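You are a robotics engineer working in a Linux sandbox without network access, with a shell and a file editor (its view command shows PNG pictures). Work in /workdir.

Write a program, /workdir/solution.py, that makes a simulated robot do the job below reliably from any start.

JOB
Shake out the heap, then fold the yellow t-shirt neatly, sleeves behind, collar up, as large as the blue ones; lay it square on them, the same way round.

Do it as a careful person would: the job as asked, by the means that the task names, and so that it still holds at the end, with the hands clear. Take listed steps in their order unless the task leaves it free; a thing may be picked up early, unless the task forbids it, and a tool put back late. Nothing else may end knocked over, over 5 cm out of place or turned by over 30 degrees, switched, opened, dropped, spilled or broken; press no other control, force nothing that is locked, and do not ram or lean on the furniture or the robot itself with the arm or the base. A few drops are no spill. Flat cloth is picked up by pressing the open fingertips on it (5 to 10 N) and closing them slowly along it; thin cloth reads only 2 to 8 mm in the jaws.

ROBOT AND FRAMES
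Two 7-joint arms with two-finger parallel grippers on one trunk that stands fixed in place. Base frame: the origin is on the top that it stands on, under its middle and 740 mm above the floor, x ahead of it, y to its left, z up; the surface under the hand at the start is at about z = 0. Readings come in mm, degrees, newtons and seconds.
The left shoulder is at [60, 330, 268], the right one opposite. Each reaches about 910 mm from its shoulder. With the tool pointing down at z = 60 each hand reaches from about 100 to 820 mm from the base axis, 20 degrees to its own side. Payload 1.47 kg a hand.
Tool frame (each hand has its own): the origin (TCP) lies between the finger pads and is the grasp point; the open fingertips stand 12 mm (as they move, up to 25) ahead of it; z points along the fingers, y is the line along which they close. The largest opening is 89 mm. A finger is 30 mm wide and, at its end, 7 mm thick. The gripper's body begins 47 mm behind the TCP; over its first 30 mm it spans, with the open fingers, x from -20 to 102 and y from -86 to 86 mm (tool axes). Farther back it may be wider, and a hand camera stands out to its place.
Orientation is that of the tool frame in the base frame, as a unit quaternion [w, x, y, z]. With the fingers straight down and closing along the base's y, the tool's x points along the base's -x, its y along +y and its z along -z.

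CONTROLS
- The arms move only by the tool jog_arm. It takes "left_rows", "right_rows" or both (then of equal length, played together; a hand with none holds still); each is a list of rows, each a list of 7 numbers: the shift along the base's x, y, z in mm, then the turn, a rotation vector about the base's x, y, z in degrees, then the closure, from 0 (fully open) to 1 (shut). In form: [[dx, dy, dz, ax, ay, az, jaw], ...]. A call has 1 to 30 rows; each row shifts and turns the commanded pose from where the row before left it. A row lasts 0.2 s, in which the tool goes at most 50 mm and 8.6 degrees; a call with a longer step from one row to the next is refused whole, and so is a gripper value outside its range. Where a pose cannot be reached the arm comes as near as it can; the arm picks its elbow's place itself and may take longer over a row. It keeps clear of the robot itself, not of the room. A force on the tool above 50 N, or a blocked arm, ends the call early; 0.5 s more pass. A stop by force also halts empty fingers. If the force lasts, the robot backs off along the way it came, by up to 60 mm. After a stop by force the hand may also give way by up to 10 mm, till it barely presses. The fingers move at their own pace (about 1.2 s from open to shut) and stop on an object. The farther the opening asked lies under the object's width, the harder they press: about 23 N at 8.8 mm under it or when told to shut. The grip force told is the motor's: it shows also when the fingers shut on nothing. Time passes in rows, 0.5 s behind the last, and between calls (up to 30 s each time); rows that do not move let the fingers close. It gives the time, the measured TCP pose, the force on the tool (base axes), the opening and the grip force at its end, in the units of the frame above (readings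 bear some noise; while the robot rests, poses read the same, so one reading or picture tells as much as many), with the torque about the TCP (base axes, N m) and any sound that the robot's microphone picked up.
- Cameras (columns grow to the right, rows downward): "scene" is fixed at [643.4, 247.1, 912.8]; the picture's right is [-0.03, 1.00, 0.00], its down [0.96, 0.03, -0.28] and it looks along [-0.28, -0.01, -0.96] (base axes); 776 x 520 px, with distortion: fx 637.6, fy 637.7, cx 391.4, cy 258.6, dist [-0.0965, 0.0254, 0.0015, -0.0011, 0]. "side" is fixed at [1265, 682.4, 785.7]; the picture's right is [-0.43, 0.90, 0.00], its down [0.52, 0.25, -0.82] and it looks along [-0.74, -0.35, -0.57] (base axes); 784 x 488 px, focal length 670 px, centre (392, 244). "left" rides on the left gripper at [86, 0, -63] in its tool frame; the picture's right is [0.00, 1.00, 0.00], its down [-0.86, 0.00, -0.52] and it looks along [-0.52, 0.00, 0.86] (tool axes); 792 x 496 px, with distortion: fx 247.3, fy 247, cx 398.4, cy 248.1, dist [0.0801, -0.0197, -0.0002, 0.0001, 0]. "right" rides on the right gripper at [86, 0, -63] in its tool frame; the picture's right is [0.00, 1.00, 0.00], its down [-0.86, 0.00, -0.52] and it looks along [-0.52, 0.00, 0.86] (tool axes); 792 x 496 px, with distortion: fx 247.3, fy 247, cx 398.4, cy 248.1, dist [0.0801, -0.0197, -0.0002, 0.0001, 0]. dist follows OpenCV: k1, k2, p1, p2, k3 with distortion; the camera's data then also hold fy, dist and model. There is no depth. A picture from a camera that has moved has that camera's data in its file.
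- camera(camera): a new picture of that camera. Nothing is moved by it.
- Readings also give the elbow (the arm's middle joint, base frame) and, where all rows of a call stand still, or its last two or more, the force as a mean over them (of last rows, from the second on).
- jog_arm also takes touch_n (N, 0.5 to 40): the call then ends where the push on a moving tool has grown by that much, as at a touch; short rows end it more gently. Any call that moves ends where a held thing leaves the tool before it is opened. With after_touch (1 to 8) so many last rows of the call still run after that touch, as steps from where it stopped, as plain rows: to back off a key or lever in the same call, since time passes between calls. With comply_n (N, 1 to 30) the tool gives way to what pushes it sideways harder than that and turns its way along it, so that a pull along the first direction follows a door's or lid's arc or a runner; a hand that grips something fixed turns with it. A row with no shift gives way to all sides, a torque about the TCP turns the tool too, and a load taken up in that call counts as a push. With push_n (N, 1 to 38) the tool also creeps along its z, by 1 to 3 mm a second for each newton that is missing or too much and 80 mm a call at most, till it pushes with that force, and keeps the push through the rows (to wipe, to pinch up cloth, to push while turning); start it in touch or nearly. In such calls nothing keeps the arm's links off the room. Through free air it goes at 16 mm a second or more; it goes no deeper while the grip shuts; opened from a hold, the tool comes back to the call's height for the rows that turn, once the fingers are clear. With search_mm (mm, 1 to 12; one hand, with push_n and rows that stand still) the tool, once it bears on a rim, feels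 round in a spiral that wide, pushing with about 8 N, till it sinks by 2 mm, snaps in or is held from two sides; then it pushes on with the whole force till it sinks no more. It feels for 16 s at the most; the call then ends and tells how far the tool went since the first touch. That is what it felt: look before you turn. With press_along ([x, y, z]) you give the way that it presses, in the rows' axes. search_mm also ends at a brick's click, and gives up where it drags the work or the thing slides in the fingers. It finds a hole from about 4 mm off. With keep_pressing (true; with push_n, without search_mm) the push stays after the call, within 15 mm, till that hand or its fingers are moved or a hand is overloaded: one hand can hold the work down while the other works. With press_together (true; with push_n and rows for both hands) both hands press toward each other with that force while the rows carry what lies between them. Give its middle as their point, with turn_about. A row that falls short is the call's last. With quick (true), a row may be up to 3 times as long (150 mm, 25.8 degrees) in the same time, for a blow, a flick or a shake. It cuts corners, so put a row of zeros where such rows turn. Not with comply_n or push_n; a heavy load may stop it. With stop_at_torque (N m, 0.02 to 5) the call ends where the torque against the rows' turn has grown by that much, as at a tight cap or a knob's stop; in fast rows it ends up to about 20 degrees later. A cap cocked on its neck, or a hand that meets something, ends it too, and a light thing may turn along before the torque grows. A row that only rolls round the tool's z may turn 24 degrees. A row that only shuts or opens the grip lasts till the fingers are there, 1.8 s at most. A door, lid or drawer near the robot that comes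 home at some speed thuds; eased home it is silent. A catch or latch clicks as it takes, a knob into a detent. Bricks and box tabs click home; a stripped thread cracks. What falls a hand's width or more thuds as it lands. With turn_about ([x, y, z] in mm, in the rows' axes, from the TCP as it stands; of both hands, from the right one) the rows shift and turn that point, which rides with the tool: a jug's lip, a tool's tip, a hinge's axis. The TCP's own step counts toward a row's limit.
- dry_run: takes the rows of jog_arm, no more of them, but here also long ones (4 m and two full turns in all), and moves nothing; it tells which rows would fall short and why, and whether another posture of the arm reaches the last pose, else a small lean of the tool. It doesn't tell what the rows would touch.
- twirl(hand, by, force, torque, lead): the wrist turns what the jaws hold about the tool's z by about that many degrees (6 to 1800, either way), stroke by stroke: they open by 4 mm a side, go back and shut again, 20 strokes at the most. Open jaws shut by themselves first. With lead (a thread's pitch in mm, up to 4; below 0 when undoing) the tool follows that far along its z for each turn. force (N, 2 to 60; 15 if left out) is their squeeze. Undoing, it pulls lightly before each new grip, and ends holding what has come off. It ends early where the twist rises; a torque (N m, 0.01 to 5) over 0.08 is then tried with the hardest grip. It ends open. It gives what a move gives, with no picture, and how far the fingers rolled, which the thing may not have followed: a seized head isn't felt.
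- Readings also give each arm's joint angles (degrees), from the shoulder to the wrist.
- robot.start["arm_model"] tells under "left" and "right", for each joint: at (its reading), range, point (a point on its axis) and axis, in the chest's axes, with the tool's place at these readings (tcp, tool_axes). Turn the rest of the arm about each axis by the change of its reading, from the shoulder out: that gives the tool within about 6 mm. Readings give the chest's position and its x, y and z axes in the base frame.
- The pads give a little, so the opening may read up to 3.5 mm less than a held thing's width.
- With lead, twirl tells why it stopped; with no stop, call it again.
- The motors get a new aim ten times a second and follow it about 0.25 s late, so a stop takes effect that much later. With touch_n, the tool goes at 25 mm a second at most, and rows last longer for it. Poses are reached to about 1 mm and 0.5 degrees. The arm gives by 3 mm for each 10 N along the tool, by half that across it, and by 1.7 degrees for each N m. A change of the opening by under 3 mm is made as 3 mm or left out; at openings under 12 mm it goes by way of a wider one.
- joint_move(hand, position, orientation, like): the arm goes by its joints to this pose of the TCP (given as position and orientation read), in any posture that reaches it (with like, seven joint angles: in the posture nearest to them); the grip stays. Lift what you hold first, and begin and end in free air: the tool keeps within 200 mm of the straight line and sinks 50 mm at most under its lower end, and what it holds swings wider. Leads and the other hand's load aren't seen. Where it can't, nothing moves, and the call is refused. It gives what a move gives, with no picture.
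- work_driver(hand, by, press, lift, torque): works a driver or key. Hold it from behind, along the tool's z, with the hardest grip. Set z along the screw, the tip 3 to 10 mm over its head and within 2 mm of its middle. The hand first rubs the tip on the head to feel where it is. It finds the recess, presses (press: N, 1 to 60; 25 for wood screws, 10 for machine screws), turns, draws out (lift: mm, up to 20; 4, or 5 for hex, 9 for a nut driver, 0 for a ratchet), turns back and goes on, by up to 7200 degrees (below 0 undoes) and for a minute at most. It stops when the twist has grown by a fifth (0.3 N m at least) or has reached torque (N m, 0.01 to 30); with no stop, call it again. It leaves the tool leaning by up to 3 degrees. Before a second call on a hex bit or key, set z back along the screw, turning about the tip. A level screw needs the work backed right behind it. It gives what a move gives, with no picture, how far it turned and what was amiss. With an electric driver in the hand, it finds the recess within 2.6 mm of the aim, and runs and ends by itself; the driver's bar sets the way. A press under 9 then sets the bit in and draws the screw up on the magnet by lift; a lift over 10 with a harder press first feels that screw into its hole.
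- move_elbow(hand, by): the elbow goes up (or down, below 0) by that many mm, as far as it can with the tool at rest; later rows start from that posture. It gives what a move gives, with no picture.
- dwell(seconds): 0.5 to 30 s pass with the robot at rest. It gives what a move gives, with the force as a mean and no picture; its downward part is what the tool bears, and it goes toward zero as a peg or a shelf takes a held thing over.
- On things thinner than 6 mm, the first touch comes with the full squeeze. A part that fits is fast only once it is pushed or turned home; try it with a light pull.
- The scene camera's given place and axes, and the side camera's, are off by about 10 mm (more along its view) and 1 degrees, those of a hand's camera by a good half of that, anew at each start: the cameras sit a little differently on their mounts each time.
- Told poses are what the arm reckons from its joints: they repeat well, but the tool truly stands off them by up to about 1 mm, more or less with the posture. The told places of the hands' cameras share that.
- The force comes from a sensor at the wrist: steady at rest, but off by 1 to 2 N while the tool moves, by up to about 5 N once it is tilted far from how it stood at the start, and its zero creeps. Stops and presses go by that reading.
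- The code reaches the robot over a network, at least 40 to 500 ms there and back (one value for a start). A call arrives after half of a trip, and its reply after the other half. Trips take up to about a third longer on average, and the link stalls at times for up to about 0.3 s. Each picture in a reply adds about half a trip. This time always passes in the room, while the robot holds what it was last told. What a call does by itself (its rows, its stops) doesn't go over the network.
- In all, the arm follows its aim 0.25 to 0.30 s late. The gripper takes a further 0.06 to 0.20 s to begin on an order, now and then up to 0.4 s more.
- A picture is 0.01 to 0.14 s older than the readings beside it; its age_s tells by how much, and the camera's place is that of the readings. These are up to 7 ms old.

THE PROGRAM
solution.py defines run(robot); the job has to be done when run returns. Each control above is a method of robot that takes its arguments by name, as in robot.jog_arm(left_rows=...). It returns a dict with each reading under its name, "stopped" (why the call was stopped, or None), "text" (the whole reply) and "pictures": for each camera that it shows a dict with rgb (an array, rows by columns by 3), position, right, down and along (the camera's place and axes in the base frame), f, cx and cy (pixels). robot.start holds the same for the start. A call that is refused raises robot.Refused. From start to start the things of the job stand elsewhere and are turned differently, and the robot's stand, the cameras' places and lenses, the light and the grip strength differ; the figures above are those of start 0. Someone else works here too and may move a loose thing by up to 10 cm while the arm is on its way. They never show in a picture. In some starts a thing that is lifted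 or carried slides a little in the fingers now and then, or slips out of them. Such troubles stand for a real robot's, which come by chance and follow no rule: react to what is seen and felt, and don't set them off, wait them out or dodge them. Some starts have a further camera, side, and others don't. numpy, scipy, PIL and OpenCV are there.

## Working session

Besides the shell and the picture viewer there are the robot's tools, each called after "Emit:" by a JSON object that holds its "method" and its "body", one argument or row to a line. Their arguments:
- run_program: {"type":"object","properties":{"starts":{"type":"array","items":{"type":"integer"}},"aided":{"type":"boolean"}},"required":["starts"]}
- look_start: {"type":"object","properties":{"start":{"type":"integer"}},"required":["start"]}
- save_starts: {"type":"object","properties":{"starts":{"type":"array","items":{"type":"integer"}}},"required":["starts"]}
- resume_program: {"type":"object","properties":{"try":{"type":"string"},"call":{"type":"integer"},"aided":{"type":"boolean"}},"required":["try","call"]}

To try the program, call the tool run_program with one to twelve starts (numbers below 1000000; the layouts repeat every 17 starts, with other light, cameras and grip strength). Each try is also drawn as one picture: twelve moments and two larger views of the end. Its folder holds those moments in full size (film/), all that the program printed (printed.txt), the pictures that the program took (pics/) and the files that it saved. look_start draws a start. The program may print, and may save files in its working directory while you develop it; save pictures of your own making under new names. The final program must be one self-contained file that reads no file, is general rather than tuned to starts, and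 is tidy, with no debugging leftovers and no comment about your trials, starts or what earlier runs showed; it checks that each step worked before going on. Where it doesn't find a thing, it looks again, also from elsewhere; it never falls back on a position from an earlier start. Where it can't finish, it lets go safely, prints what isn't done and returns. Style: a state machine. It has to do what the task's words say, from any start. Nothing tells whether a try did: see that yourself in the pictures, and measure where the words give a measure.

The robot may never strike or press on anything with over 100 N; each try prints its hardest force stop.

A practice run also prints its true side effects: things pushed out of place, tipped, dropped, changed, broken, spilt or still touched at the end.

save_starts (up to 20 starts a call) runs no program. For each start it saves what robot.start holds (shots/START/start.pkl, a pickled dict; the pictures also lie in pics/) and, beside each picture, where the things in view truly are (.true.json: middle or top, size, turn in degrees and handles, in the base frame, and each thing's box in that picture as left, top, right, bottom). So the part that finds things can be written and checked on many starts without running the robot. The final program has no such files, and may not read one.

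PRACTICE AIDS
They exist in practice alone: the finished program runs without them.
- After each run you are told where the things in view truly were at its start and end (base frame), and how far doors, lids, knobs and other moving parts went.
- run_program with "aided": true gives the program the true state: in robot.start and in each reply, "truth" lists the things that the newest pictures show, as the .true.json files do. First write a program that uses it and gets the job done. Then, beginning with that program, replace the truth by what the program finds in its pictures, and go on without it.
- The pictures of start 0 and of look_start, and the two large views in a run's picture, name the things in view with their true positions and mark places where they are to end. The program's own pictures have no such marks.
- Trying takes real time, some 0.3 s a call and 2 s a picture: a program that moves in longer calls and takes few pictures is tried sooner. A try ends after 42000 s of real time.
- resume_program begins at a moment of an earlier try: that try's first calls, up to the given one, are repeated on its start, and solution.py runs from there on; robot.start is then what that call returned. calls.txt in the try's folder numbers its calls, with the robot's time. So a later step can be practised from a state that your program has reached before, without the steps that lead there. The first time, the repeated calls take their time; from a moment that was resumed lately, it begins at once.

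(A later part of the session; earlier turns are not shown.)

View /tmp/m.jpg

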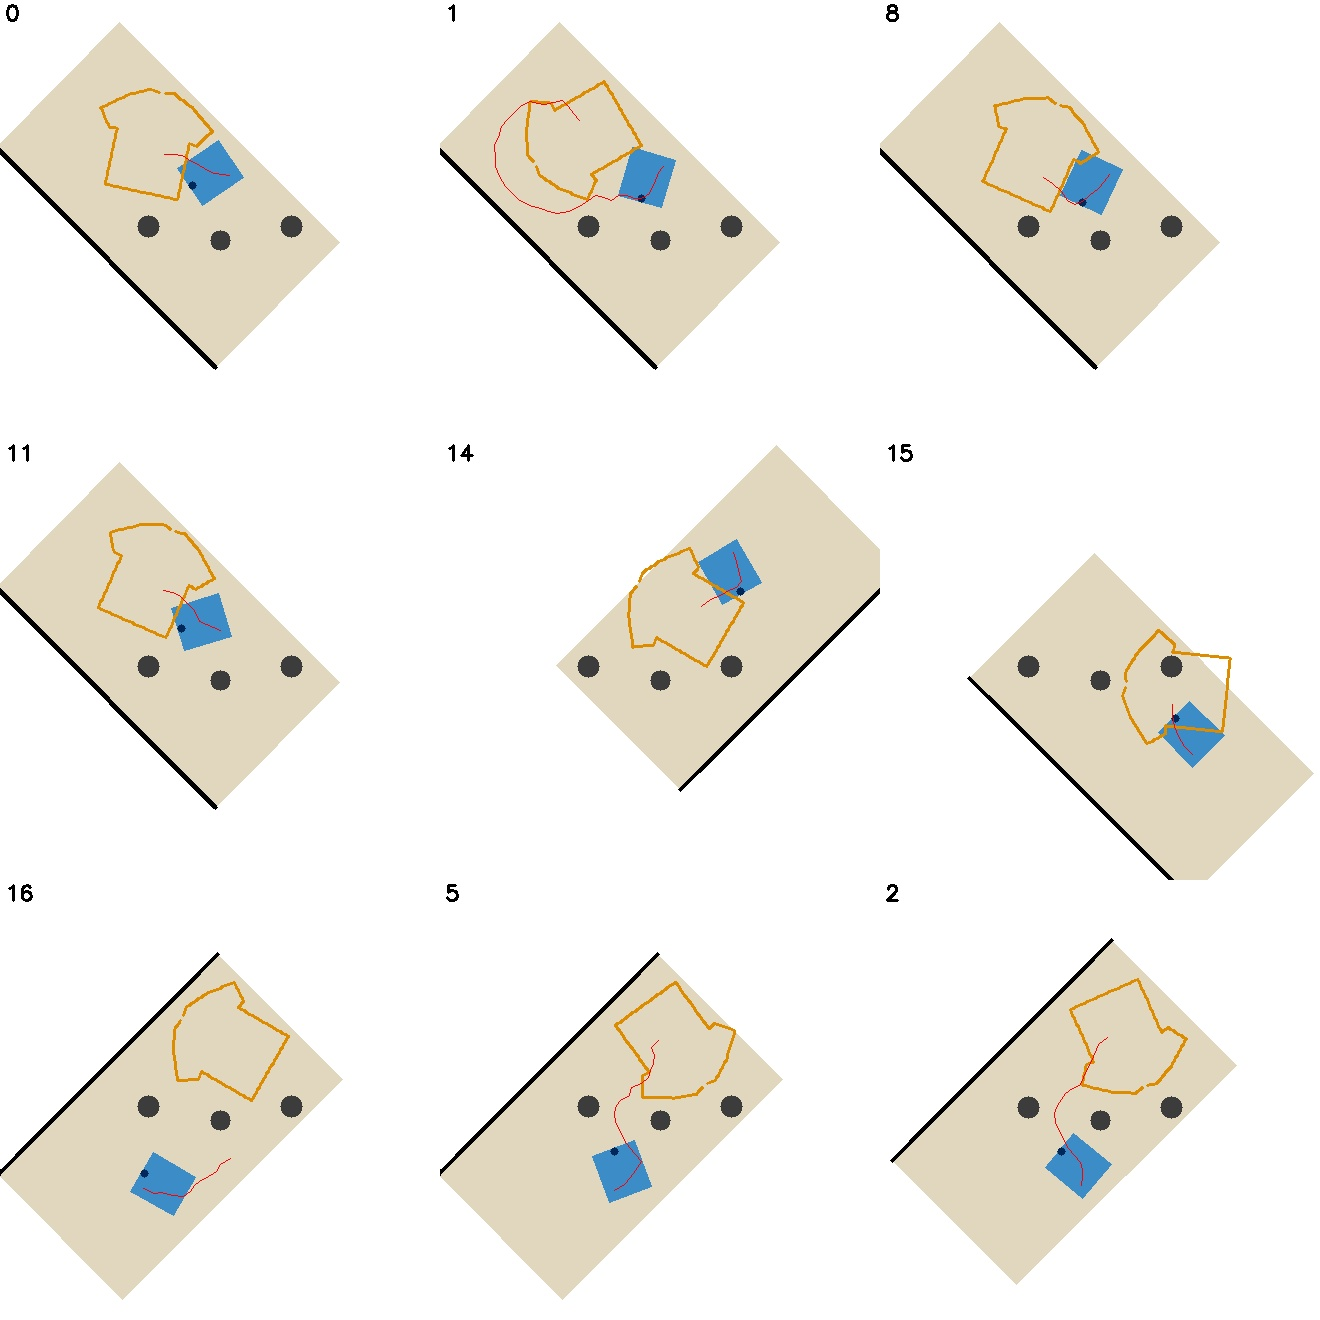

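```bash
cd /workdir; cat > /tmp/e2.py <<'EOF'
import sys; sys.path.insert(0,'/workdir/dev')
from ed import edit
edit('src/a_geom.py',
("import time\n\nimport cv2","import itertools\nfrom enum import Enum\n\nimport cv2"),
('''

# ---------------------------------------------------------------- geometry
''','''

class NoWay(Trouble):
    """The arms cannot do a step where the shirt lies."""


# ---------------------------------------------------------------- geometry
'''),
('''    def outside(self, points):
        beyond''','''    def __getitem__(self, index):
        return Box(self.origin[index], self.angle[index], self.size, self.height)

    def facing(self, angle):
        """The same rectangle, with that one of its four edges up which is nearest to the angle."""
        quarters = round(wrap(angle - self.angle) / 90)
        return Box(self.origin, self.angle + 90 * quarters, np.roll(self.size, quarters), self.height)

    def toward(self, goal, share):
        """Where it is after a share of the arc to the goal, turning evenly about one point."""
        turn, chord = wrap(goal.angle - self.angle), goal.origin - self.origin
        length = norm(chord) * share * np.sinc(share * turn / 360) / np.sinc(turn / 360)
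        shift = length[..., None] * heading(bearing(chord) + (share - 1) * turn / 2)
        return Box(self.origin + shift, self.angle + share * turn, self.size)

    def outside(self, points):
        beyond'''))
edit('src/b_arm.py',
('''    def postures(self, position, frame, rng, swivel=0.35):
        """An elbow-up posture for each tool pose, with the elbow swung out at random. Also gives the miss."""''',
'''    def postures(self, position, frame, swivel):
        """An elbow-up posture for each tool pose, with the elbow swung out by about so much. Also gives the miss."""'''),
("q[:, 2] = swivel * rng.normal(size=len(q))","q[:, 2] = swivel"),
("frames[:, 0], self.rng, 0.5)","frames[:, 0], 0.55 * self.rng.normal(size=count))"),
('''    def easy_frames(self, hand, positions, yaws):
        away = positions - self.arms[hand].base
        return tool_down(yaws, easy_lean(away), bearing(away))

''',''),
('''        easy = self.easy_frames(hand, positions, yaws)
        wanted = np.array([key.frame() for key in keys])
        mean = np.einsum("kab,ka->kb", tool_down(yaws), np.degrees(turn_between(wanted, easy)))
        mean = np.clip(mean, -loose, loose)
''','''        wanted = np.array([key.frame() for key in keys])
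        easy = easy_lean(positions - arm.base)[:, None] * heading(bearing(positions - arm.base) - 90)
        mean = np.clip(np.einsum("kab,ka->kb", tool_down(yaws), easy), -loose, loose)
'''),
('''    def shape(self, hand, keys, start=None, others=None, rounds=7, count=72):''','''    def shape(self, hand, keys, others, rounds=7, count=72):'''),
('''            if start is not None:
                q, miss = np.tile(start, (count, 1)), np.zeros(count)
                frames[:, 0] = arm.pose(start[None])[1]
            elif best is None:''','''            if best is None:'''),
('''    """A key point of a hand's path. The tool points down at a yaw, leant about its x (roll) and its y (pitch).
    The planner may add as much roll, pitch and yaw (swing) as given, in degrees."""

    def __init__(self, position, yaw, roll=0, pitch=0, swing=0, lean=(0, 0)):''',
'''    """A key point of a hand's path. The tool points down at a yaw and leans along a level vector, in degrees.
    The planner may add as much turn about the tool's x (roll), y (pitch) and z (swing) as given."""

    def __init__(self, position, yaw, roll, pitch, swing, lean=0 * UP):'''),
("        return tool_down(self.yaw, *self.lean)","        return tool_down(self.yaw, norm(self.lean), bearing(self.lean))"),
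('''    def gaps(self, centres):''','''    def ground(self, points):
        """The height at which cloth would lie at these points: it drapes down from the pile."""
        if self.pile is None:
            return 0 * points[..., 0]
        return self.pile.height * np.clip(0.85 - self.pile.outside(points) / 50, 0, 1)

    def gaps(self, centres):'''),
('''        floor = np.hypot(z, np.minimum(self.on_table(centres), 0))
        if self.pile is not None:
            floor = np.minimum(floor, np.hypot(z - self.pile.height, np.maximum(self.pile.outside(centres), 0)))
''','''        floor = np.hypot(z - self.ground(centres), np.minimum(self.on_table(centres), 0))
'''))
edit('src/d_sight.py',
('''    """A level square as seen from above, put together from views, the most trusted first."""

    def __init__(self, centre, half, views, room, height=4.0, step=2.0):
        super().__init__(at_height(centre, height) - [half, half, 0], step)
''','''    """A square as seen from above, put together from views, the most trusted first.
    What it shows is taken to lie at a height over the table or, if draped, over the table and the pile."""

    def __init__(self, centre, half, views, room, height, draped=True, step=2.0):
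        super().__init__(at_height(centre, height) - [half, half, 0], step)
'''),
('''        self.source = np.full(self.cells.shape[:2], -1)
''','''        self.cells[..., 2] += draped * room.ground(self.cells)
        self.near_table = room.on_table(self.cells) > -70
        self.source = np.full(self.cells.shape[:2], -1)
'''),
('''    def each(self, measure):
        """A measure of the pictures on the chart, view by view, with what each view sees."""
        return [(cv2.remap(measure(view.rgb), pixels, None, cv2.INTER_LINEAR), seen)
                for view, pixels, seen in self.layers]

    def merged(self, measure, unknown=-1):
        layers = self.each(measure)
        merged = np.full_like(layers[0][0], unknown)
        for index, (values, _) in enumerate(layers):
            merged[self.source == index] = values[self.source == index]
        return merged
''','''    def merged(self, measure, unknown=-1):
        """A measure of the pictures, laid out on the chart."""
        layers = [cv2.remap(measure(view.rgb), pixels, None, cv2.INTER_LINEAR) for view, pixels in self.layers]
        merged = np.full_like(layers[0], unknown)
        for index, values in enumerate(layers):
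            merged[self.source == index] = values[self.source == index]
        return merged

    def outline(self, colour, least=4000.0):
        """The outline of the largest patch of a colour, or None."""
        mask = largest_patch((self.merged(colour) > 0) & self.near_table)
        return Outline(self, mask) if mask.sum() * self.step ** 2 > least else None

    def hidden(self, points):
        """Whether no view shows these points."""
        return self.at(np.pad(self.source[1:-1, 1:-1] < 0, 1, constant_values=True).astype(float), points) > 0
'''),
("self.layers.append((view, pixels, seen))","self.layers.append((view, pixels))"),
('''def fit_pattern(outline, points, angles):
    """The frame in which the pattern's points lie best on the outline, with how far inside each then lies."""''',
'''def fit_pattern(outline, points, guesses):
    """The frame near one of the guesses in which the pattern's points lie best on the outline, and its misfit."""'''),
('''    for angle in angles:
        pose = np.r_[(outline.centre - 240 * heading(angle))[:2], 3 * angle]
''','''    for guess in guesses:
        pose = np.r_[guess.origin[:2], 3 * guess.angle]
'''),
('''    pose = min(fits, key=lambda fit: fit[0])[1]
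    return Frame([pose[0], pose[1], 0], pose[2] / 3), depths(pose)
''','''    cost, pose = min(fits, key=lambda fit: fit[0])
    return Frame([pose[0], pose[1], 0], pose[2] / 3), cost / len(points)
'''))
edit('src/e_moves.py',
('''PINCH_OPENING, PINCH_FORCE = 42.0, 7.0
INSET = PINCH_OPENING + 7   # how far inside an edge the inner finger is set
''','''PINCH_FORCE = 7.0
'''),
('''        costs = []
        for extra in (0, 25, -25):
            low = away[:, 2] < 100
            lean = np.minimum(easy_lean(away) + extra, np.where(low, STEEPEST, 90))
            q, miss = arm.postures(away + arm.base, tool_down(bearing(away), lean, bearing(away)), planner.rng, 0)
            costs.append(planner.strain(hand, q, miss, planner.columns[other(hand)])
                         + (lean / np.where(low, 25, 70)) ** 2)
        self.costs = np.full(near.shape, 40.0)
        self.costs[near] = np.minimum(np.min(costs, 0), 40)
''','''        costs = np.full(len(away), 40.0)
        for extra, swivel in ((0, 0), (25, 0), (-25, 0), (0, 0.6), (0, -0.6), (0, 1.1), (0, -1.1)):
            hard = (costs > 2) & (norm(away) < (850 if swivel else 1200))
            low, around = away[hard, 2] < 100, bearing(away[hard])
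            lean = np.minimum(easy_lean(away[hard]) + extra, np.where(low, STEEPEST, 90))
            q, miss = arm.postures(away[hard] + arm.base, tool_down(around, lean, around), swivel)
            strain = planner.strain(hand, q, miss, planner.columns[other(hand)])
            costs[hard] = np.minimum(costs[hard], strain + (lean / np.where(low, 25, 70)) ** 2 + 2 * swivel ** 2)
        self.costs = np.full(near.shape, 40.0)
        self.costs[near] = costs
'''),
("self.rng.uniform(-60, 60, 250)), self.rng, 0.3)","self.rng.uniform(-60, 60, 250)), self.rng.normal(0, 0.3, 250))"),
("q, miss = arm.postures(places, frames, self.rng, 0.3)","q, miss = arm.postures(places, frames, self.rng.normal(0, 0.3, count))"),
("self.planner.shape(hand, keys[hand], others=others)","self.planner.shape(hand, keys[hand], others)"))
s=open('/workdir/src/e_moves.py').read()
a=s.index('class Grip:'); b=s.index('class Handler:')
s=s[:a]+'''class Grip:
    """A pinch near an edge: the point under the inner finger, which stays where it is, and the way out to the edge."""

    def __init__(self, held, outward, opening, play=10.0):
        self.held, self.outward, self.opening, self.play = held, unit(at_height(outward, 0)), opening, play
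        self.middle = self.held + self.outward * opening / 2

    def yaws(self, base):
        """The tool's yaws that close the jaws across the edge, the easier first. A tool that has to lean
        far must close across its lean instead, so that both fingers touch."""
        radial = bearing(self.held - base)
        turn = wrap(2 * (bearing(self.outward) + 90 - radial)) / 2
        allowed = np.interp(easy_lean(self.middle - base), [3, 15, 35], [90, 45, 12])
        if allowed < 90:
            return [radial + np.clip(turn, -allowed, allowed)]
        return [radial + turn, radial + turn - np.copysign(180, turn)]

    def keys(self, yaw, base):
        pitch = min(22 + easy_lean(self.middle - base), STEEPEST)
        return [Key(self.middle + UP * HOVER, yaw, 12, pitch + 10, self.play + 10), Key(self.middle, yaw, 0, pitch, self.play)]


def lean_apart(keys):
    """Where two hands come close, point their fingers toward each other so that the wrists have room."""
    for pair in zip(*keys.values()) if len(keys) == 2 else ():
        for key, partner in (pair, pair[::-1]):
            toward = (partner.position - key.position) * [1, 1, 0]
            lean = np.clip((230 - norm(toward)) / 5, 0, 18) * unit(toward)
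            key.lean = key.lean + (lean if key.roll else (lean @ heading(key.yaw)) * heading(key.yaw))


'''+s[b:]
open('/workdir/src/e_moves.py','w').write(s)
edit('src/e_moves.py',
('''        """Courses along the keys of one hand or both, or None."""
''','''        """Courses along the keys of one hand or both, or None."""
        lean_apart(keys)
'''),
('''    def pinch(self, courses, grips):
        """Go to the courses' first key, come down to the second and pinch the cloth up."""
''','''    def plan_any(self, options, keys_for):
        """The best grips and courses among options, which hold a grip and its aim for each hand; or None."""
        found = []
        for option in options:
            grips = {hand: grip for hand, (grip, _) in option.items()}
            for yaws in itertools.product(*(grip.yaws(self.bases[hand]) for hand, grip in grips.items())):
                courses = self.plan({hand: keys_for(*option[hand], yaw, self.bases[hand]) for hand, yaw in zip(option, yaws)})
                if courses:
                    found.append((sum(course.cost for course in courses.values()), grips, courses))
            if found:
                return min(found, key=lambda plan: plan[0])[1:]
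        return None

    def hands_for(self, jobs):
        """Ways to give one or two jobs, each a grip and its aim, to the hands: the easier first, with its cost."""
        places = np.array([grip.middle for grip, _ in jobs])
        if len(jobs) == 1:
            ways = [(self.reach[hand].cost(places)[0], {hand: jobs[0]}) for hand in HANDS]
        else:
            ways = zip(self.pair_cost(places, places[::-1]), (dict(zip(HANDS, jobs)), dict(zip(HANDS, jobs[::-1]))))
        return sorted((way for way in ways if way[0] < 38), key=lambda way: way[0])

    def approach(self, courses):
        """Bring the hands to the courses' first key, and an idle one out of the way."""
'''),
('''        down = poses(courses, 1)
''','''
    def pinch(self, grips, courses):
        """Come down to the courses' second key and pinch the cloth up."""
        down, opening = poses(courses, 1), max(grip.opening for grip in grips.values())
'''),
("to(near, 150, PINCH_OPENING, 4)","to(near, 150, opening, 4)"))
EOF
python /tmp/e2.py
cat > src/f_plans.py <<'EOF'


# ---------------------------------------------------------------- planning the folds

FOLD_OPENING, FOLD_MARGIN = 32.0, 6.0   # the jaws' opening at an edge, and how far inside it the outer finger is set
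INSET = FOLD_OPENING + FOLD_MARGIN
FLAP_ROLL = 4.0       # a fold comes out this much short of the line that the cloth is mirrored about
STROKE = 45.0         # how far the fingers stroke on after letting go
HEM_GRIP, SLEEVE_GRIP = 32.0, 333.0     # how far up from the hem a side is taken
SHOULDER_GRIP = 76.0  # how far from the middle the shoulders are taken for the last fold
FOLD_LEANS = (0, 0, 6, 14, 22, 26, 26, 10)


def fold_keys(grip, target, yaw, base):
    """Pinch, carry over to the target with the fingers leaning back toward the fold, stroke on and leave.
    The arc is as low as lets the cloth peel off the table without dragging."""
    way = target - grip.held
    ahead, radius = unit(way * [1, 1, 0]), max(norm(way[:2]) / 2, 28)
    arc = [grip.held + share * way + height * radius * UP
           for share, height in ((0.12, 0.35), (0.3, 0.68), (0.5, 0.8), (0.7, 0.68), (0.88, 0.35), (1, 0))]
    beyond = target + STROKE * ahead
    keys = grip.keys(yaw, base)
    for place, lean in zip(arc + [beyond + 3 * UP, beyond + HOVER * UP], FOLD_LEANS):
        forced = easy_lean(place - base)
        keys.append(Key(place, yaw, 6 + forced + 0.15 * place[2], 25 + forced, 15, -lean * max(1 - forced / 25, 0) * ahead))
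    return keys


def side_fold(frame, side, line, edges=((HEM[0], HEM_GRIP), (SLEEVE_TIP[0] - 14, SLEEVE_GRIP))):
    """Held points and targets for folding a side in along a line, taking it at these points of its edge."""
    held = np.array(edges, float) - [INSET, 0]
    targets = np.c_[np.minimum(2 * (line + FLAP_ROLL) - held[:, 0], line - 22), held[:, 1]]
    return frame.at(held * [side, 1]) + 7 * UP, frame.at(targets * [side, 1]) + 17 * UP


def half_fold(frame, length, shoulders=(462, 462)):
    """Held points and targets for bringing the shoulders over onto the hem, or beyond it to get this length."""
    held = np.c_[[SHOULDER_GRIP, -SHOULDER_GRIP], np.subtract(shoulders, INSET)]
    top = np.mean(shoulders) + 11
    targets = np.c_[held[:, 0], top - held[:, 1] - max(2 * length - top, 0)]
    return frame.at(held) + 11 * UP, frame.at(targets) + 27 * UP


def fold_cost(handler, held, targets):
    """How hard a two-handed move is: with the left hand at the first point, and with it at the second."""
    a, b = (np.stack([held[..., k, :], (held + targets)[..., k, :] / 2, targets[..., k, :]], -2) for k in (0, 1))
    return np.array([handler.pair_cost(a, b).max(-1), handler.pair_cost(b, a).max(-1)])


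# ---------------------------------------------------------------- planning the way of the folded shirt to the pile

DRAW_OPENING = 42.0
DRAW_INSET, CORNER_INSET = DRAW_OPENING + 7, DRAW_OPENING + 25
PACKET_HEIGHT = 16.0
TRAIL = 185.0         # a folded shirt drawn by a corner follows like a trailer of this length
STAGE_COST = 8.0


def draw_keys(room, grip, track, yaw, base):
    """Pinch, draw the cloth along a track of places and headings, low but clear of the pile, and set it down."""
    places, angles = track
    turned = yaw + angles - angles[0]
    ahead = np.minimum(room.pile.outside(places), room.pile.outside(places + 50 * heading(angles)))
    heights = np.interp(ahead, [25, 110], [room.pile.height, 0]) + PACKET_HEIGHT + 14
    end = at_height(places[-1], room.ground(places[-1]) + PACKET_HEIGHT + 5)
    beyond = end + 0.6 * STROKE * heading(angles[-1])
    path = [*np.c_[places[:, :2], heights], end, beyond + 12 * UP, beyond + HOVER * UP]
    return grip.keys(yaw, base) + [Key(place, turn, 18 + easy_lean(place - base), 30 + easy_lean(place - base), 18)
                                   for place, turn in zip(path, np.r_[turned, [turned[-1]] * 3])]


class Carrier:
    """Two hands on one edge drag the folded shirt exactly. Where they cannot, one hand tows it by a corner first."""

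    def __init__(self, handler, size):
        self.handler, self.room, self.size = handler, handler.room, size
        pile = self.room.pile
        line = np.arange(-260, 261, 20.0)
        side, up, turn = (part.ravel() for part in np.meshgrid(line, line, np.arange(-56, 57, 8.0)))
        near = Box(pile.at(np.c_[side, up]), pile.angle + turn, size)
        costs = self.drag_costs(near, pile, 30).min(0) + self.hardship(near)
        self.tows = [Tow(self, hand, corner, near[costs < 25], costs[costs < 25]) for hand in HANDS for corner in CORNERS]

    def hardship(self, shirts):
        """Corners may brush the robot's feet, but the shirt must stay on the table."""
        brush = sum((np.maximum(radius + 10 - shirts.outside(post), 0) / 48) ** 4 for post, radius in self.handler.posts)
        return brush + (np.maximum(-self.room.on_table(shirts.corners()), 0).max(-1) / 30) ** 2

    @staticmethod
    def edge_grips(size, edge):
        """The two held points on an edge, which lies so many degrees round from the collar."""
        out, along = heading(edge + 90)[:2], heading(edge)[:2]
        return out * (np.abs(out) @ size / 2 - DRAW_INSET) + np.outer([1, -1], along) * (np.abs(along) @ size / 2 - 28)

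    def drag_costs(self, shirts, goals, doubt=0.0):
        """How hard it is to drag shirts to goals by each edge. Cloth can only be pulled: both hands must go ahead,
        even if the shirt lies off by the doubt."""
        turn, chord = wrap(goals.angle - shirts.angle), goals.origin - shirts.origin
        stages = [shirts.toward(goals, share) for share in (0, 0.33, 0.67, 1)]
        costs = np.full((4, len(turn)), 60.0)
        for cost, edge in zip(costs, (0, 90, 180, 270)):
            held = self.edge_grips(shirts.size, edge)
            ahead, aside = np.abs(Frame(0 * UP, shirts.angle + turn / 2 + edge).local(chord).T[::-1] + [[1e4], [0]]) - [[1e4], [0]]
            pushed = (np.maximum(aside + 0.6 * doubt - 0.75 * ahead, 0)
                      + np.maximum(np.radians(np.abs(turn)) * norm(held[0] - held[1]) / 2 + doubt - ahead, 0))
            rough = (pushed / 6) ** 2 + 4 * (aside / np.maximum(ahead, 30)) ** 2 + (turn / 45) ** 2 + norm(chord) / 200
            near = rough < 40
            places = np.stack([stage[near].at(held) for stage in stages], 1)
            step = self.room.pile.outside(places[:, 0] + DRAW_OPENING / 2 * heading(stages[0].angle[near] + edge)[:, None])
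            uneven = (np.maximum(np.minimum(step + 24 + doubt / 3, 48 + doubt / 3 - step), 0) / 9) ** 2
            a, b = np.moveaxis(places + (self.room.ground(places)[..., None] + PACKET_HEIGHT) * UP, 2, 0)
            reach = np.minimum(self.handler.pair_cost(a, b).max(1), self.handler.pair_cost(b, a).max(1))
            cost[near] = (rough[near] + np.minimum(uneven, 14).max(1) + reach + 1.5 * (edge != 180)
                          + sum(self.hardship(stage[near]) for stage in stages[1:]))
        return costs

    def cost(self, shirts):
        """How hard it is to bring shirts that lie about so onto the pile."""
        tows = np.min([tow.cost(shirts) for tow in self.tows], 0)
        return np.minimum(self.drag_costs(shirts, self.room.pile, 20).min(0), tows + STAGE_COST)

    def misfit(self, shirts):
        """How far the worst edge of each shirt lies from the pile's."""
        corners = self.room.pile.local(shirts.corners())
        return np.maximum(np.abs(corners.max(-2) - self.size / 2), np.abs(corners.min(-2) + self.size / 2)).max(-1)

    def moves(self, shirt):
        """Moves toward the pile, the best first: the cost of all that remains, where the shirt ends, the hands' jobs."""
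        rng, pile, count = self.handler.rng, self.room.pile, 3000
        spread = rng.uniform(0, 1, (count, 1)) ** 2 * rng.normal(size=(count, 3))
        goals = Box(np.r_[pile.origin + 16 * spread, shirt.origin + rng.normal(size=(count, 3)) * 130],
                    np.r_[pile.angle + 4 * spread[:, 2], shirt.angle + rng.normal(size=count) * 35], shirt.size)
        later = np.minimum((self.misfit(goals) / 4) ** 2, STAGE_COST + self.cost(goals) + self.hardship(goals))
        moves = []
        for edge, costs in zip((0, 90, 180, 270), self.drag_costs(shirt, goals) + later):
            for index in np.argsort(costs)[[0, 6]]:
                stages = shirt.toward(goals[index], np.linspace(0, 1, 3 + int(norm(goals.origin[index] - shirt.origin) / 90)))
                tracks = np.moveaxis(stages.at(self.edge_grips(shirt.size, edge)), 1, 0)
                jobs = [self.job(places, stages.angle + edge) for places in tracks]
                moves.append((costs[index], goals[index], [option for _, option in self.handler.hands_for(jobs)]))
        for tow in self.tows:
            cost, goal, places, angles = tow.way(shirt)
            if len(places) > 1:
                moves.append((cost + STAGE_COST, goal, [{tow.hand: self.job(places, angles)}]))
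        return sorted(moves, key=lambda move: move[0])

    def job(self, places, angles):
        held = at_height(places[0], self.room.ground(places[0]) + PACKET_HEIGHT)
        return Grip(held, heading(angles[0]), DRAW_OPENING), (places, angles)


class Tow:
    """The ways in which one hand can draw the folded shirt by one corner, grown backward from where it may end."""
    STEP, CELL, SECTOR = 35.0, 28.0, 8.0
    BENDS = np.array([0, 1 / 600, -1 / 600, 1 / 300, -1 / 300, 1 / 190, -1 / 190])

    def __init__(self, carrier, hand, corner, ends, end_costs):
        self.hand, self.corner, self.size = hand, corner, carrier.size
        self.behind = TRAIL + CORNER_INSET - norm(self.size / 2)   # from the shirt's middle back to the trailer's tail
        self.skew = bearing(corner * self.size) - 90
        self.costs = np.full((80, 80, int(360 / self.SECTOR)), 50.0)
        reach = carrier.handler.reach[hand]
        (tail, angle), cost, parent = self.tail(ends), end_costs + 3.0 * (corner[1] > 0), np.full(len(end_costs), -1)
        layers, first = [], 0
        while True:
            cost = cost + (reach.cost(tail + TRAIL * heading(angle) + 50 * UP) / 9) ** 2
            cells = np.ravel_multi_index(self.cells(tail, angle), self.costs.shape)
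            order = np.argsort(cost)
            keep = order[np.unique(cells[order], return_index=True)[1]]
            keep = keep[cost[keep] < self.costs.flat[cells[keep]] - 0.3]
            self.costs.flat[cells[keep]] = cost[keep]
            layers.append((tail[keep], angle[keep], cost[keep], parent[keep]))
            if not len(keep):
                break
            bend, grown = np.tile(self.BENDS, len(keep)), np.repeat(keep, len(self.BENDS))
            turn = np.degrees(bend * self.STEP)
            tail, angle = tail[grown] - self.STEP * heading(angle[grown] - turn / 2), angle[grown] - turn
            cost = cost[grown] + 0.08 + 0.6 * (200 * bend) ** 2 + carrier.hardship(self.shirt(tail, angle))
            parent, first = first + np.repeat(np.arange(len(keep)), len(self.BENDS)), first + len(keep)
        self.tails, self.angles, self.totals, self.parents = (np.concatenate(part) for part in zip(*layers))
        self.costs = ndi.minimum_filter(self.costs, 2, mode="wrap")

    def cells(self, tails, angles):
        x, y = np.clip(tails[:, :2] / self.CELL + 40, 0, 79).astype(int).T
        return x, y, (angles // self.SECTOR).astype(int) % self.costs.shape[2]

    def tail(self, shirts):
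        angle = shirts.angle + self.skew
        return shirts.origin - self.behind * heading(angle), angle

    def shirt(self, tails, angles):
        return Box(tails + self.behind * heading(angles), angles - self.skew, self.size)

    def cost(self, shirts):
        return self.costs[self.cells(*self.tail(shirts))]

    def way(self, shirt):
        """The best way from where the shirt lies: its cost, where the shirt ends, the hand's places and headings."""
        if not len(self.totals):
            return np.inf, shirt, [], []
        tail, angle = self.tail(shirt)
        misses = norm(self.tails - tail) ** 2 + norm(self.tails - tail + TRAIL * (heading(self.angles) - heading(angle))) ** 2
        totals = self.totals + misses / 400
        chain = [totals.argmin()]
        while self.parents[chain[-1]] >= 0:
            chain.append(self.parents[chain[-1]])
        angles = np.degrees(np.unwrap(np.radians(np.r_[angle, self.angles[chain[1:]]])))
        places = self.tails[chain] + TRAIL * heading(angles)
        places[0] = shirt.at(self.corner * shirt.size / 2) - CORNER_INSET * heading(angle)
        for _ in range(2):
            places[1:-1] = (places[:-2] + 2 * places[1:-1] + places[2:]) / 4
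        chosen = np.unique(np.r_[0, np.arange(len(chain) - 1, 0, -2)])
        return totals.min(), self.shirt(self.tails[chain[-1]], angles[-1]), places[chosen], angles[chosen]


# ---------------------------------------------------------------- planning where and how the shirt is laid out

class Spots:
    """Places all over the table for laying the shirt out. The grips end near a spot's origin, the cloth trails up."""

    def __init__(self, handler, carrier):
        self.handler, room, size = handler, handler.room, carrier.size
        u, v, angle = np.meshgrid(np.arange(room.end - TABLE_LENGTH, room.end, 30.0),
                                  np.arange(room.wall - TABLE_DEPTH, room.wall, 30.0), np.arange(0, 360, 12.0))
        frames = Frame(u.reshape(-1, 1) * room.axes[0] + v.reshape(-1, 1) * room.axes[1], angle.ravel())
        usable = handler.free(frames.at([(0, 20), (0, 150), (0, 300)])).min(1) > 30
        self.frames = frames = frames[usable]
        outline = pattern()[::3]
        gaps = handler.free(frames.at(outline), np.maximum(np.abs(outline[:, 0]) - 135, 0))
        cramped = (np.maximum(25 - gaps, 0) / 14) ** 2 + (np.maximum(25 - handler.free(frames.at(outline)), 0) / 50) ** 2
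        roomy = cramped.max(1) < 40
        frames = frames[roomy]
        folds = [side_fold(frames, side, size[0] / 2) for side in (1, -1)] + [half_fold(frames, size[1])]
        folded = Box(frames.at([0, size[1] / 2]), frames.angle + 180, size)
        costs = np.full(u.size, 80.0)
        costs[np.flatnonzero(usable)[roomy]] = np.minimum(
            cramped.max(1)[roomy] + sum(fold_cost(handler, *fold).min(0) for fold in folds) + 0.5 * carrier.cost(folded), 80)
        nearby = ndi.uniform_filter(costs.reshape(u.shape), 3, mode=["nearest", "nearest", "wrap"])
        self.folding = (0.6 * costs + 0.4 * nearby.ravel())[usable]   # how hard the rest of the job is from each spot
        self.folding -= self.folding.min()

    def holding(self, points):
        """How hard it is to take two points of the laid cloth: with the left hand at the first, and at the second."""
        places = self.frames.at(points) + 8 * UP
        return np.array([self.handler.pair_cost(places[:, k], places[:, 1 - k]) for k in (0, 1)])

    def layings(self, hands, hold, liking):
        """Ways to lay out the hanging cloth by drawing it along, the best first: cost, spot and the hands' paths.
        Liking gives more cost for each spot, by the side (1, -1) of it at which the left hand ends."""
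        handler, frames = self.handler, self.frames
        length = hold.hang + 40
        footprint = np.stack(np.meshgrid(np.linspace(-0.5, 0.5, 4) * hold.width, np.linspace(0, length - 20, 5)), -1)
        cramped = (np.maximum(30 - handler.free(frames.at(footprint.reshape(-1, 2)), 25), 0) ** 2).mean(1) / 60
        starts = frames.at([(-hold.span / 2, length), (hold.span / 2, length)])
        cramped += (np.maximum(60 - handler.room.from_walls(starts), 0) ** 2).sum(1) / 300
        shares, options = np.array([1, 0.7, 0.35, 0]), []
        for side in (1, -1)[:len(hands)]:
            base = cramped + liking(side)
            near = np.argsort(base)[:2500]
            spots = frames[near]
            for lift in (1.0, 0.85, 0.7):
                paths = {}
                for hand in hands:
                    offset = side * hold.span / 2 * (1 if hand == "left" else -1)
                    places = spots.at(np.c_[offset + 0 * shares, 25 + shares * length])
                    paths[hand] = places + np.maximum(shares * lift * length, handler.room.ground(places))[..., None] * UP + 10 * UP
                if len(hands) == 2:
                    cost = handler.pair_cost(paths["left"], paths["right"]).max(1)
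                else:
                    cost = handler.reach[hands[0]].cost(paths[hands[0]]).max(1)
                cost = cost + base[near] + 130 * (1 - lift) ** 2 + 8 * (1 - lift)
                options += [(cost[i], spots[i], {hand: path[i] for hand, path in paths.items()}) for i in np.argsort(cost)[:80]]
        chosen, tried = [], []
        for option in sorted(options, key=lambda option: option[0]):
            path = np.concatenate(list(option[2].values()))
            if all(norm(path - earlier).max() > 70 for earlier in tried):
                tried.append(path)
                chosen.append(option)
        return chosen

    def lay_keys(self, grips, paths, ahead):
        """Pinch, rise in two keys to the top of the path, come down it, stroke on and leave."""
        middle = np.mean([grip.held for grip in grips.values()], 0)
        top = np.mean([path[0] for path in paths.values()], 0)
        pair = len(grips) == 2
        turn = 0.0
        if pair:
            turn = (wrap(bearing(paths["left"][0] - paths["right"][0]) - 90)
                    - wrap(bearing(grips["left"].held - grips["right"].held) - 90))
        keys = {}
        for hand, grip in grips.items():
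            base, path = self.handler.bases[hand], paths[hand]
            radial = bearing(grip.held - base)
            last_radial = radial + wrap(bearing(path[-1] - base) - radial)
            yaw = grip.yaws(base)[0]
            if pair:
                # The pinched edge, which lies across the jaws, is to end pointing ahead.
                last_yaw = yaw + turn + wrap(bearing(ahead) - bearing(grip.outward) - turn).clip(-70, 70)
            else:
                last_yaw = last_radial + wrap(2 * (bearing(ahead) + 90 - last_radial)) / 2
            twist = (yaw - radial + last_yaw - last_radial) / 2
            if abs(twist) > 95:
                yaw, last_yaw = yaw - np.copysign(180, twist), last_yaw - np.copysign(180, twist)
            swing = 35 if pair else 70
            rise = []
            for share, height in ((0.1, 0.3), (0.55, 0.8)):
                out = spin(np.radians(share * turn) * UP) @ (grip.held - middle)
                out = unit(out) * min(0.92 * norm(out), norm(path[0] - top))
                rise.append(Key(at_height(middle + share * (top - middle) + out, height * top[2]),
                                yaw + share * (last_yaw - yaw), 80 * height, 70 * height + 25, swing + 15))
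            forced = easy_lean(path[-1] - base)
            down = [Key(place, last_yaw, roll, pitch, swing)
                    for place, roll, pitch in zip(path, (85, 75, 55, 28), (65, 60, 55, 30 + forced))]
            beyond = path[-1] + STROKE * ahead
            keys[hand] = grip.keys(yaw, base) + rise + down + [Key(beyond + 3 * UP, last_yaw, 28, 30 + forced, swing),
                                                               Key(beyond + HOVER * UP, last_yaw, 40, 40 + forced, swing)]
        return keys
EOF
python - <<'EOF'
import sys; sys.path.insert(0,'/workdir/dev')
from ed import edit
edit('src/f_plans.py',('''            ahead, aside = np.abs(Frame(0 * UP, shirts.angle + turn / 2 + edge).local(chord).T[::-1] + [[1e4], [0]]) - [[1e4], [0]]
''','''            aside, ahead = Frame(0 * UP, shirts.angle + turn / 2 + edge).local(chord).T
'''),("np.maximum(aside + 0.6 * doubt","np.maximum(np.abs(aside) + 0.6 * doubt"))
EOF
cat > dev/spots.py <<'EOF'
import sys; sys.path.insert(0,'/workdir/dev')
from lib import *
from mock0 import Kin
PILES={2:(-211,99,50),3:(-262,231,44),4:(-268,172,38),5:(-237,176,20),6:(-201,173,65),7:(-189,150,49),9:(-164,121,61),10:(-172,147,35),12:(-227,122,50),13:(-271,166,27),16:(-295,261,60),15:(-250,-420,45)}
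def true_pile(i):
    k=Kin(i); b=[t for t in k.truth if 'blue' in t['name']]
    if b and i%17 not in(15,): return Box(b[0]['centre'],b[0]['yaw']+90,(205,226),41.)
    x,y,a=PILES[i%17]; return Box([x,y,0],a,(205,226),41.)
def setup(i):
    k=Kin(i); room=k.room; room.pile=true_pile(i); T=[time.time()]; h=Handler(Body(k),room); size=np.array([208.,234.]); T+=[time.time()]
    C=Carrier(h,size); T+=[time.time()]; S=Spots(h,C); T+=[time.time()]; S.T=np.diff(T); return k,h,C,S,size
def canvas(room,h):
    im=np.full((440,440,3),255,'u1'); px=lambda p:np.stack([220-p[...,1]/4.6,240-p[...,0]/4.6],-1).astype('i4')
    c=np.array([(room.end-a)*room.axes[0]+(room.wall-b)*room.axes[1] for a,b in((0,0),(1430,0),(1430,810),(0,810))]); cv2.fillPoly(im,[px(c)],(190,215,225)); cv2.line(im,px(c[0]),px(c[1]),(0,0,0),3)
    for p,r in h.posts: cv2.circle(im,px(p),int(r/4.6),(60,60,60),-1)
    cv2.fillPoly(im,[px(room.pile.corners())],(200,140,60)); cv2.circle(im,px(room.pile.at([0,100])),4,(90,40,0),-1); return im,px
def info(p): return p and {hd[0]:(round(float(x.strain),1),round(np.degrees(np.arccos(-x.frames[1][2,2])))) for hd,x in p[1].items()}
class HH: span,hang,width=300,450,340
if __name__=='__main__':
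    ims=[]
    for i in map(int,sys.argv[1:]):
        k,h,C,S,size=setup(i); im,px=canvas(h.room,h)
        L={s:S.layings(HANDS,HH,lambda side:S.folding+1000*(side!=s))[0] for s in(1,-1)}; c,f,paths=min(L.values(),key=lambda l:l[0])
        print(i,S.T,{s:(round(l[0]),l[1].origin[:2].round().tolist(),int(l[1].angle),int(l[2]['left'][0,2])) for s,l in L.items()})
        cv2.polylines(im,[px(f.at(pattern()[:len(pattern())//2])),px(f.at(pattern()[len(pattern())//2:]))],False,(0,140,220),2)
        for (held,tg),out in zip([side_fold(f,s,104) for s in(1,-1)]+[half_fold(f,234)],(f.side,-f.side,f.up)):
            t=time.time(); ways=h.hands_for([(Grip(a,out,FOLD_OPENING),b) for a,b in zip(held,tg)]); print('   fold %.0f'%fold_cost(h,held,tg).min(),info(h.plan_any([o for _,o in ways],fold_keys)),'%.0fs'%(time.time()-t),end='')
        print(); shirt=Box(f.at([0,117]),f.angle+180,size)
        for step in range(3):
            t=time.time()
            for n,(c,goal,options) in enumerate(C.moves(shirt)[:4]):
                p=h.plan_any(options,lambda *a:draw_keys(h.room,*a))
                if p: break
            print('   move',n,'%.1f'%c,info(p),'misfit %.0f'%C.misfit(goal),'%.0fs'%(time.time()-t),end='')
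            if not p: break
            for x in p[1].values(): cv2.polylines(im,[px(x.positions[:-2])],False,(0,0,255) if len(p[1])==1 else (0,140,0),1)
            shirt=goal; cv2.polylines(im,[px(goal.corners())],True,(0,0,0),1)
            if C.misfit(goal)<15: break
        print(flush=True); cv2.putText(im,str(i),(5,20),0,.7,(0,0,0),2); ims.append(im)
    while len(ims)%3: ims.append(ims[0]*0)
    cv2.imwrite('/tmp/m.jpg',np.vstack([np.hstack(ims[i:i+3]) for i in range(0,len(ims),3)]))
EOF
sed -i 's/^import glob,pickle,json,sys/import glob,pickle,json,sys,time/' dev/lib.py
time python dev/spots.py 0 1 8 14 15 16 5 2 9
```

```text
0 [6.8 2.7 0.9] {1: (45, [242.0, 341.0], 0, 500), -1: (6, [263.0, 362.0], 348, 500)}
   fold 2 {'l': (0.7, 8), 'r': (0.2, 4)} 2s   fold 6 {'l': (0.0, 0), 'r': (0.0, 47)} 1s   fold 2 {'l': (1.2, 23), 'r': (0.0, 26)} 1s
   move 0 11.1 {'l': (0.6, 12), 'r': (0.2, 11)} misfit 0 2s
1 [7.2 2.6 0.9] {1: (45, [242.0, 341.0], 0, 500), -1: (6, [242.0, 341.0], 348, 500)}
   fold 3 {'l': (0.0, 0), 'r': (5.6, 0)} 4s   fold 3 {'l': (0.0, 0), 'r': (0.1, 48)} 2s   fold 2 {'l': (1.9, 32), 'r': (0.2, 16)} 2s
   move 0 13.7 {'l': (0.7, 9), 'r': (0.1, 11)} misfit 1 2s
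8 [6.8 2.6 0.9] {1: (44, [305.0, 404.0], 300, 426), -1: (6, [242.0, 341.0], 348, 500)}
   fold 2 {'l': (0.0, 0), 'r': (4.5, 4)} 4s   fold 3 {'l': (0.0, 0), 'r': (0.1, 47)} 1s   fold 2 {'l': (1.9, 28), 'r': (0.6, 30)} 1s
   move 0 13.0 {'l': (0.5, 9), 'r': (0.1, 11)} misfit 1 2s
14 [5.8 3.2 0.8] {1: (20, [209.0, -301.0], 60, 426), -1: (11, [187.0, -279.0], 48, 500)}
   fold 3 {'l': (0.1, 11), 'r': (3.8, 6)} 2s   fold 2 {'l': (0.0, 0), 'r': (0.3, 21)} 2s   fold 11 {'l': (7.6, 37), 'r': (7.6, 35)} 3s
   move 0 21.8 {'l': (0.3, 2), 'r': (0.0, 23)} misfit 2 3s
15 [5.8 0.2 0.8] {1: (23, [185.0, 267.0], 288, 500), -1: (9, [122.0, 246.0], 312, 500)}
   fold 14 {'l': (5.0, 2), 'r': (8.5, 3)} 3s   fold 4 {'l': (0.2, 22), 'r': (0.2, 16)} 2s   fold 7 {'l': (5.7, 36), 'r': (3.5, 21)} 3s
   move 3 60.0 None misfit 0 19s
16 [6.2 1.3 0.8] {1: (3, [555.0, 46.0], 216, 500), -1: (8, [301.0, 173.0], 276, 500)}
   fold 3 {'l': (0.0, 0), 'r': (0.0, 14)} 2s   fold 0 {'l': (0.0, 6), 'r': (0.0, 2)} 1s   fold 2 None 7s
   move 0 29.9 {'l': (5.9, 1)} misfit 128 2s   move 0 13.0 {'l': (0.0, 8), 'r': (0.0, 10)} misfit 0 2s
5 [6.2 1.3 0.9] {1: (3, [555.0, 46.0], 216, 500), -1: (10, [301.0, 173.0], 276, 500)}
   fold 3 {'l': (0.0, 0), 'r': (0.0, 14)} 2s   fold 0 {'l': (0.0, 6), 'r': (0.0, 2)} 1s   fold 2 None 6s
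   move 0 33.0 {'l': (4.1, 3)} misfit 40 2s   move 0 11.4 {'l': (0.1, 2), 'r': (0.0, 18)} misfit 0 2s
2 [6.7 1.1 0.9] {1: (2, [599.0, -40.0], 204, 500), -1: (14, [153.0, -19.0], 336, 426)}
   fold 1 {'l': (0.0, 0), 'r': (0.0, 0)} 1s   fold 1 {'l': (0.0, 28), 'r': (0.0, 0)} 1s   fold 2 {'l': (0.8, 1), 'r': (0.7, 29)} 3s
   move 0 34.2 {'l': (3.7, 8)} misfit 40 2s   move 0 11.5 {'l': (0.0, 2), 'r': (0.0, 18)} misfit 0 2s
9 [6.4 0.3 0.9] {1: (3, [610.0, -37.0], 204, 500), -1: (16, [441.0, 90.0], 252, 500)}
   fold 0 {'l': (0.0, 0), 'r': (0.0, 0)} 1s   fold 1 {'l': (0.0, 25), 'r': (0.0, 3)} 1s   fold 2 {'l': (1.5, 1), 'r': (0.6, 29)} 3s
   move 2 43.2 {'l': (0.1, 14), 'r': (0.0, 16)} misfit 758 20s   move 2 42.6 {'l': (0.0, 11), 'r': (0.0, 9)} misfit 765 21s   move 2 42.4 {'l': (0.0, 15), 'r': (0.0, 16)} misfit 772 21s
real	4m9.320s
user	4m3.032s
sys	0m3.879s
```

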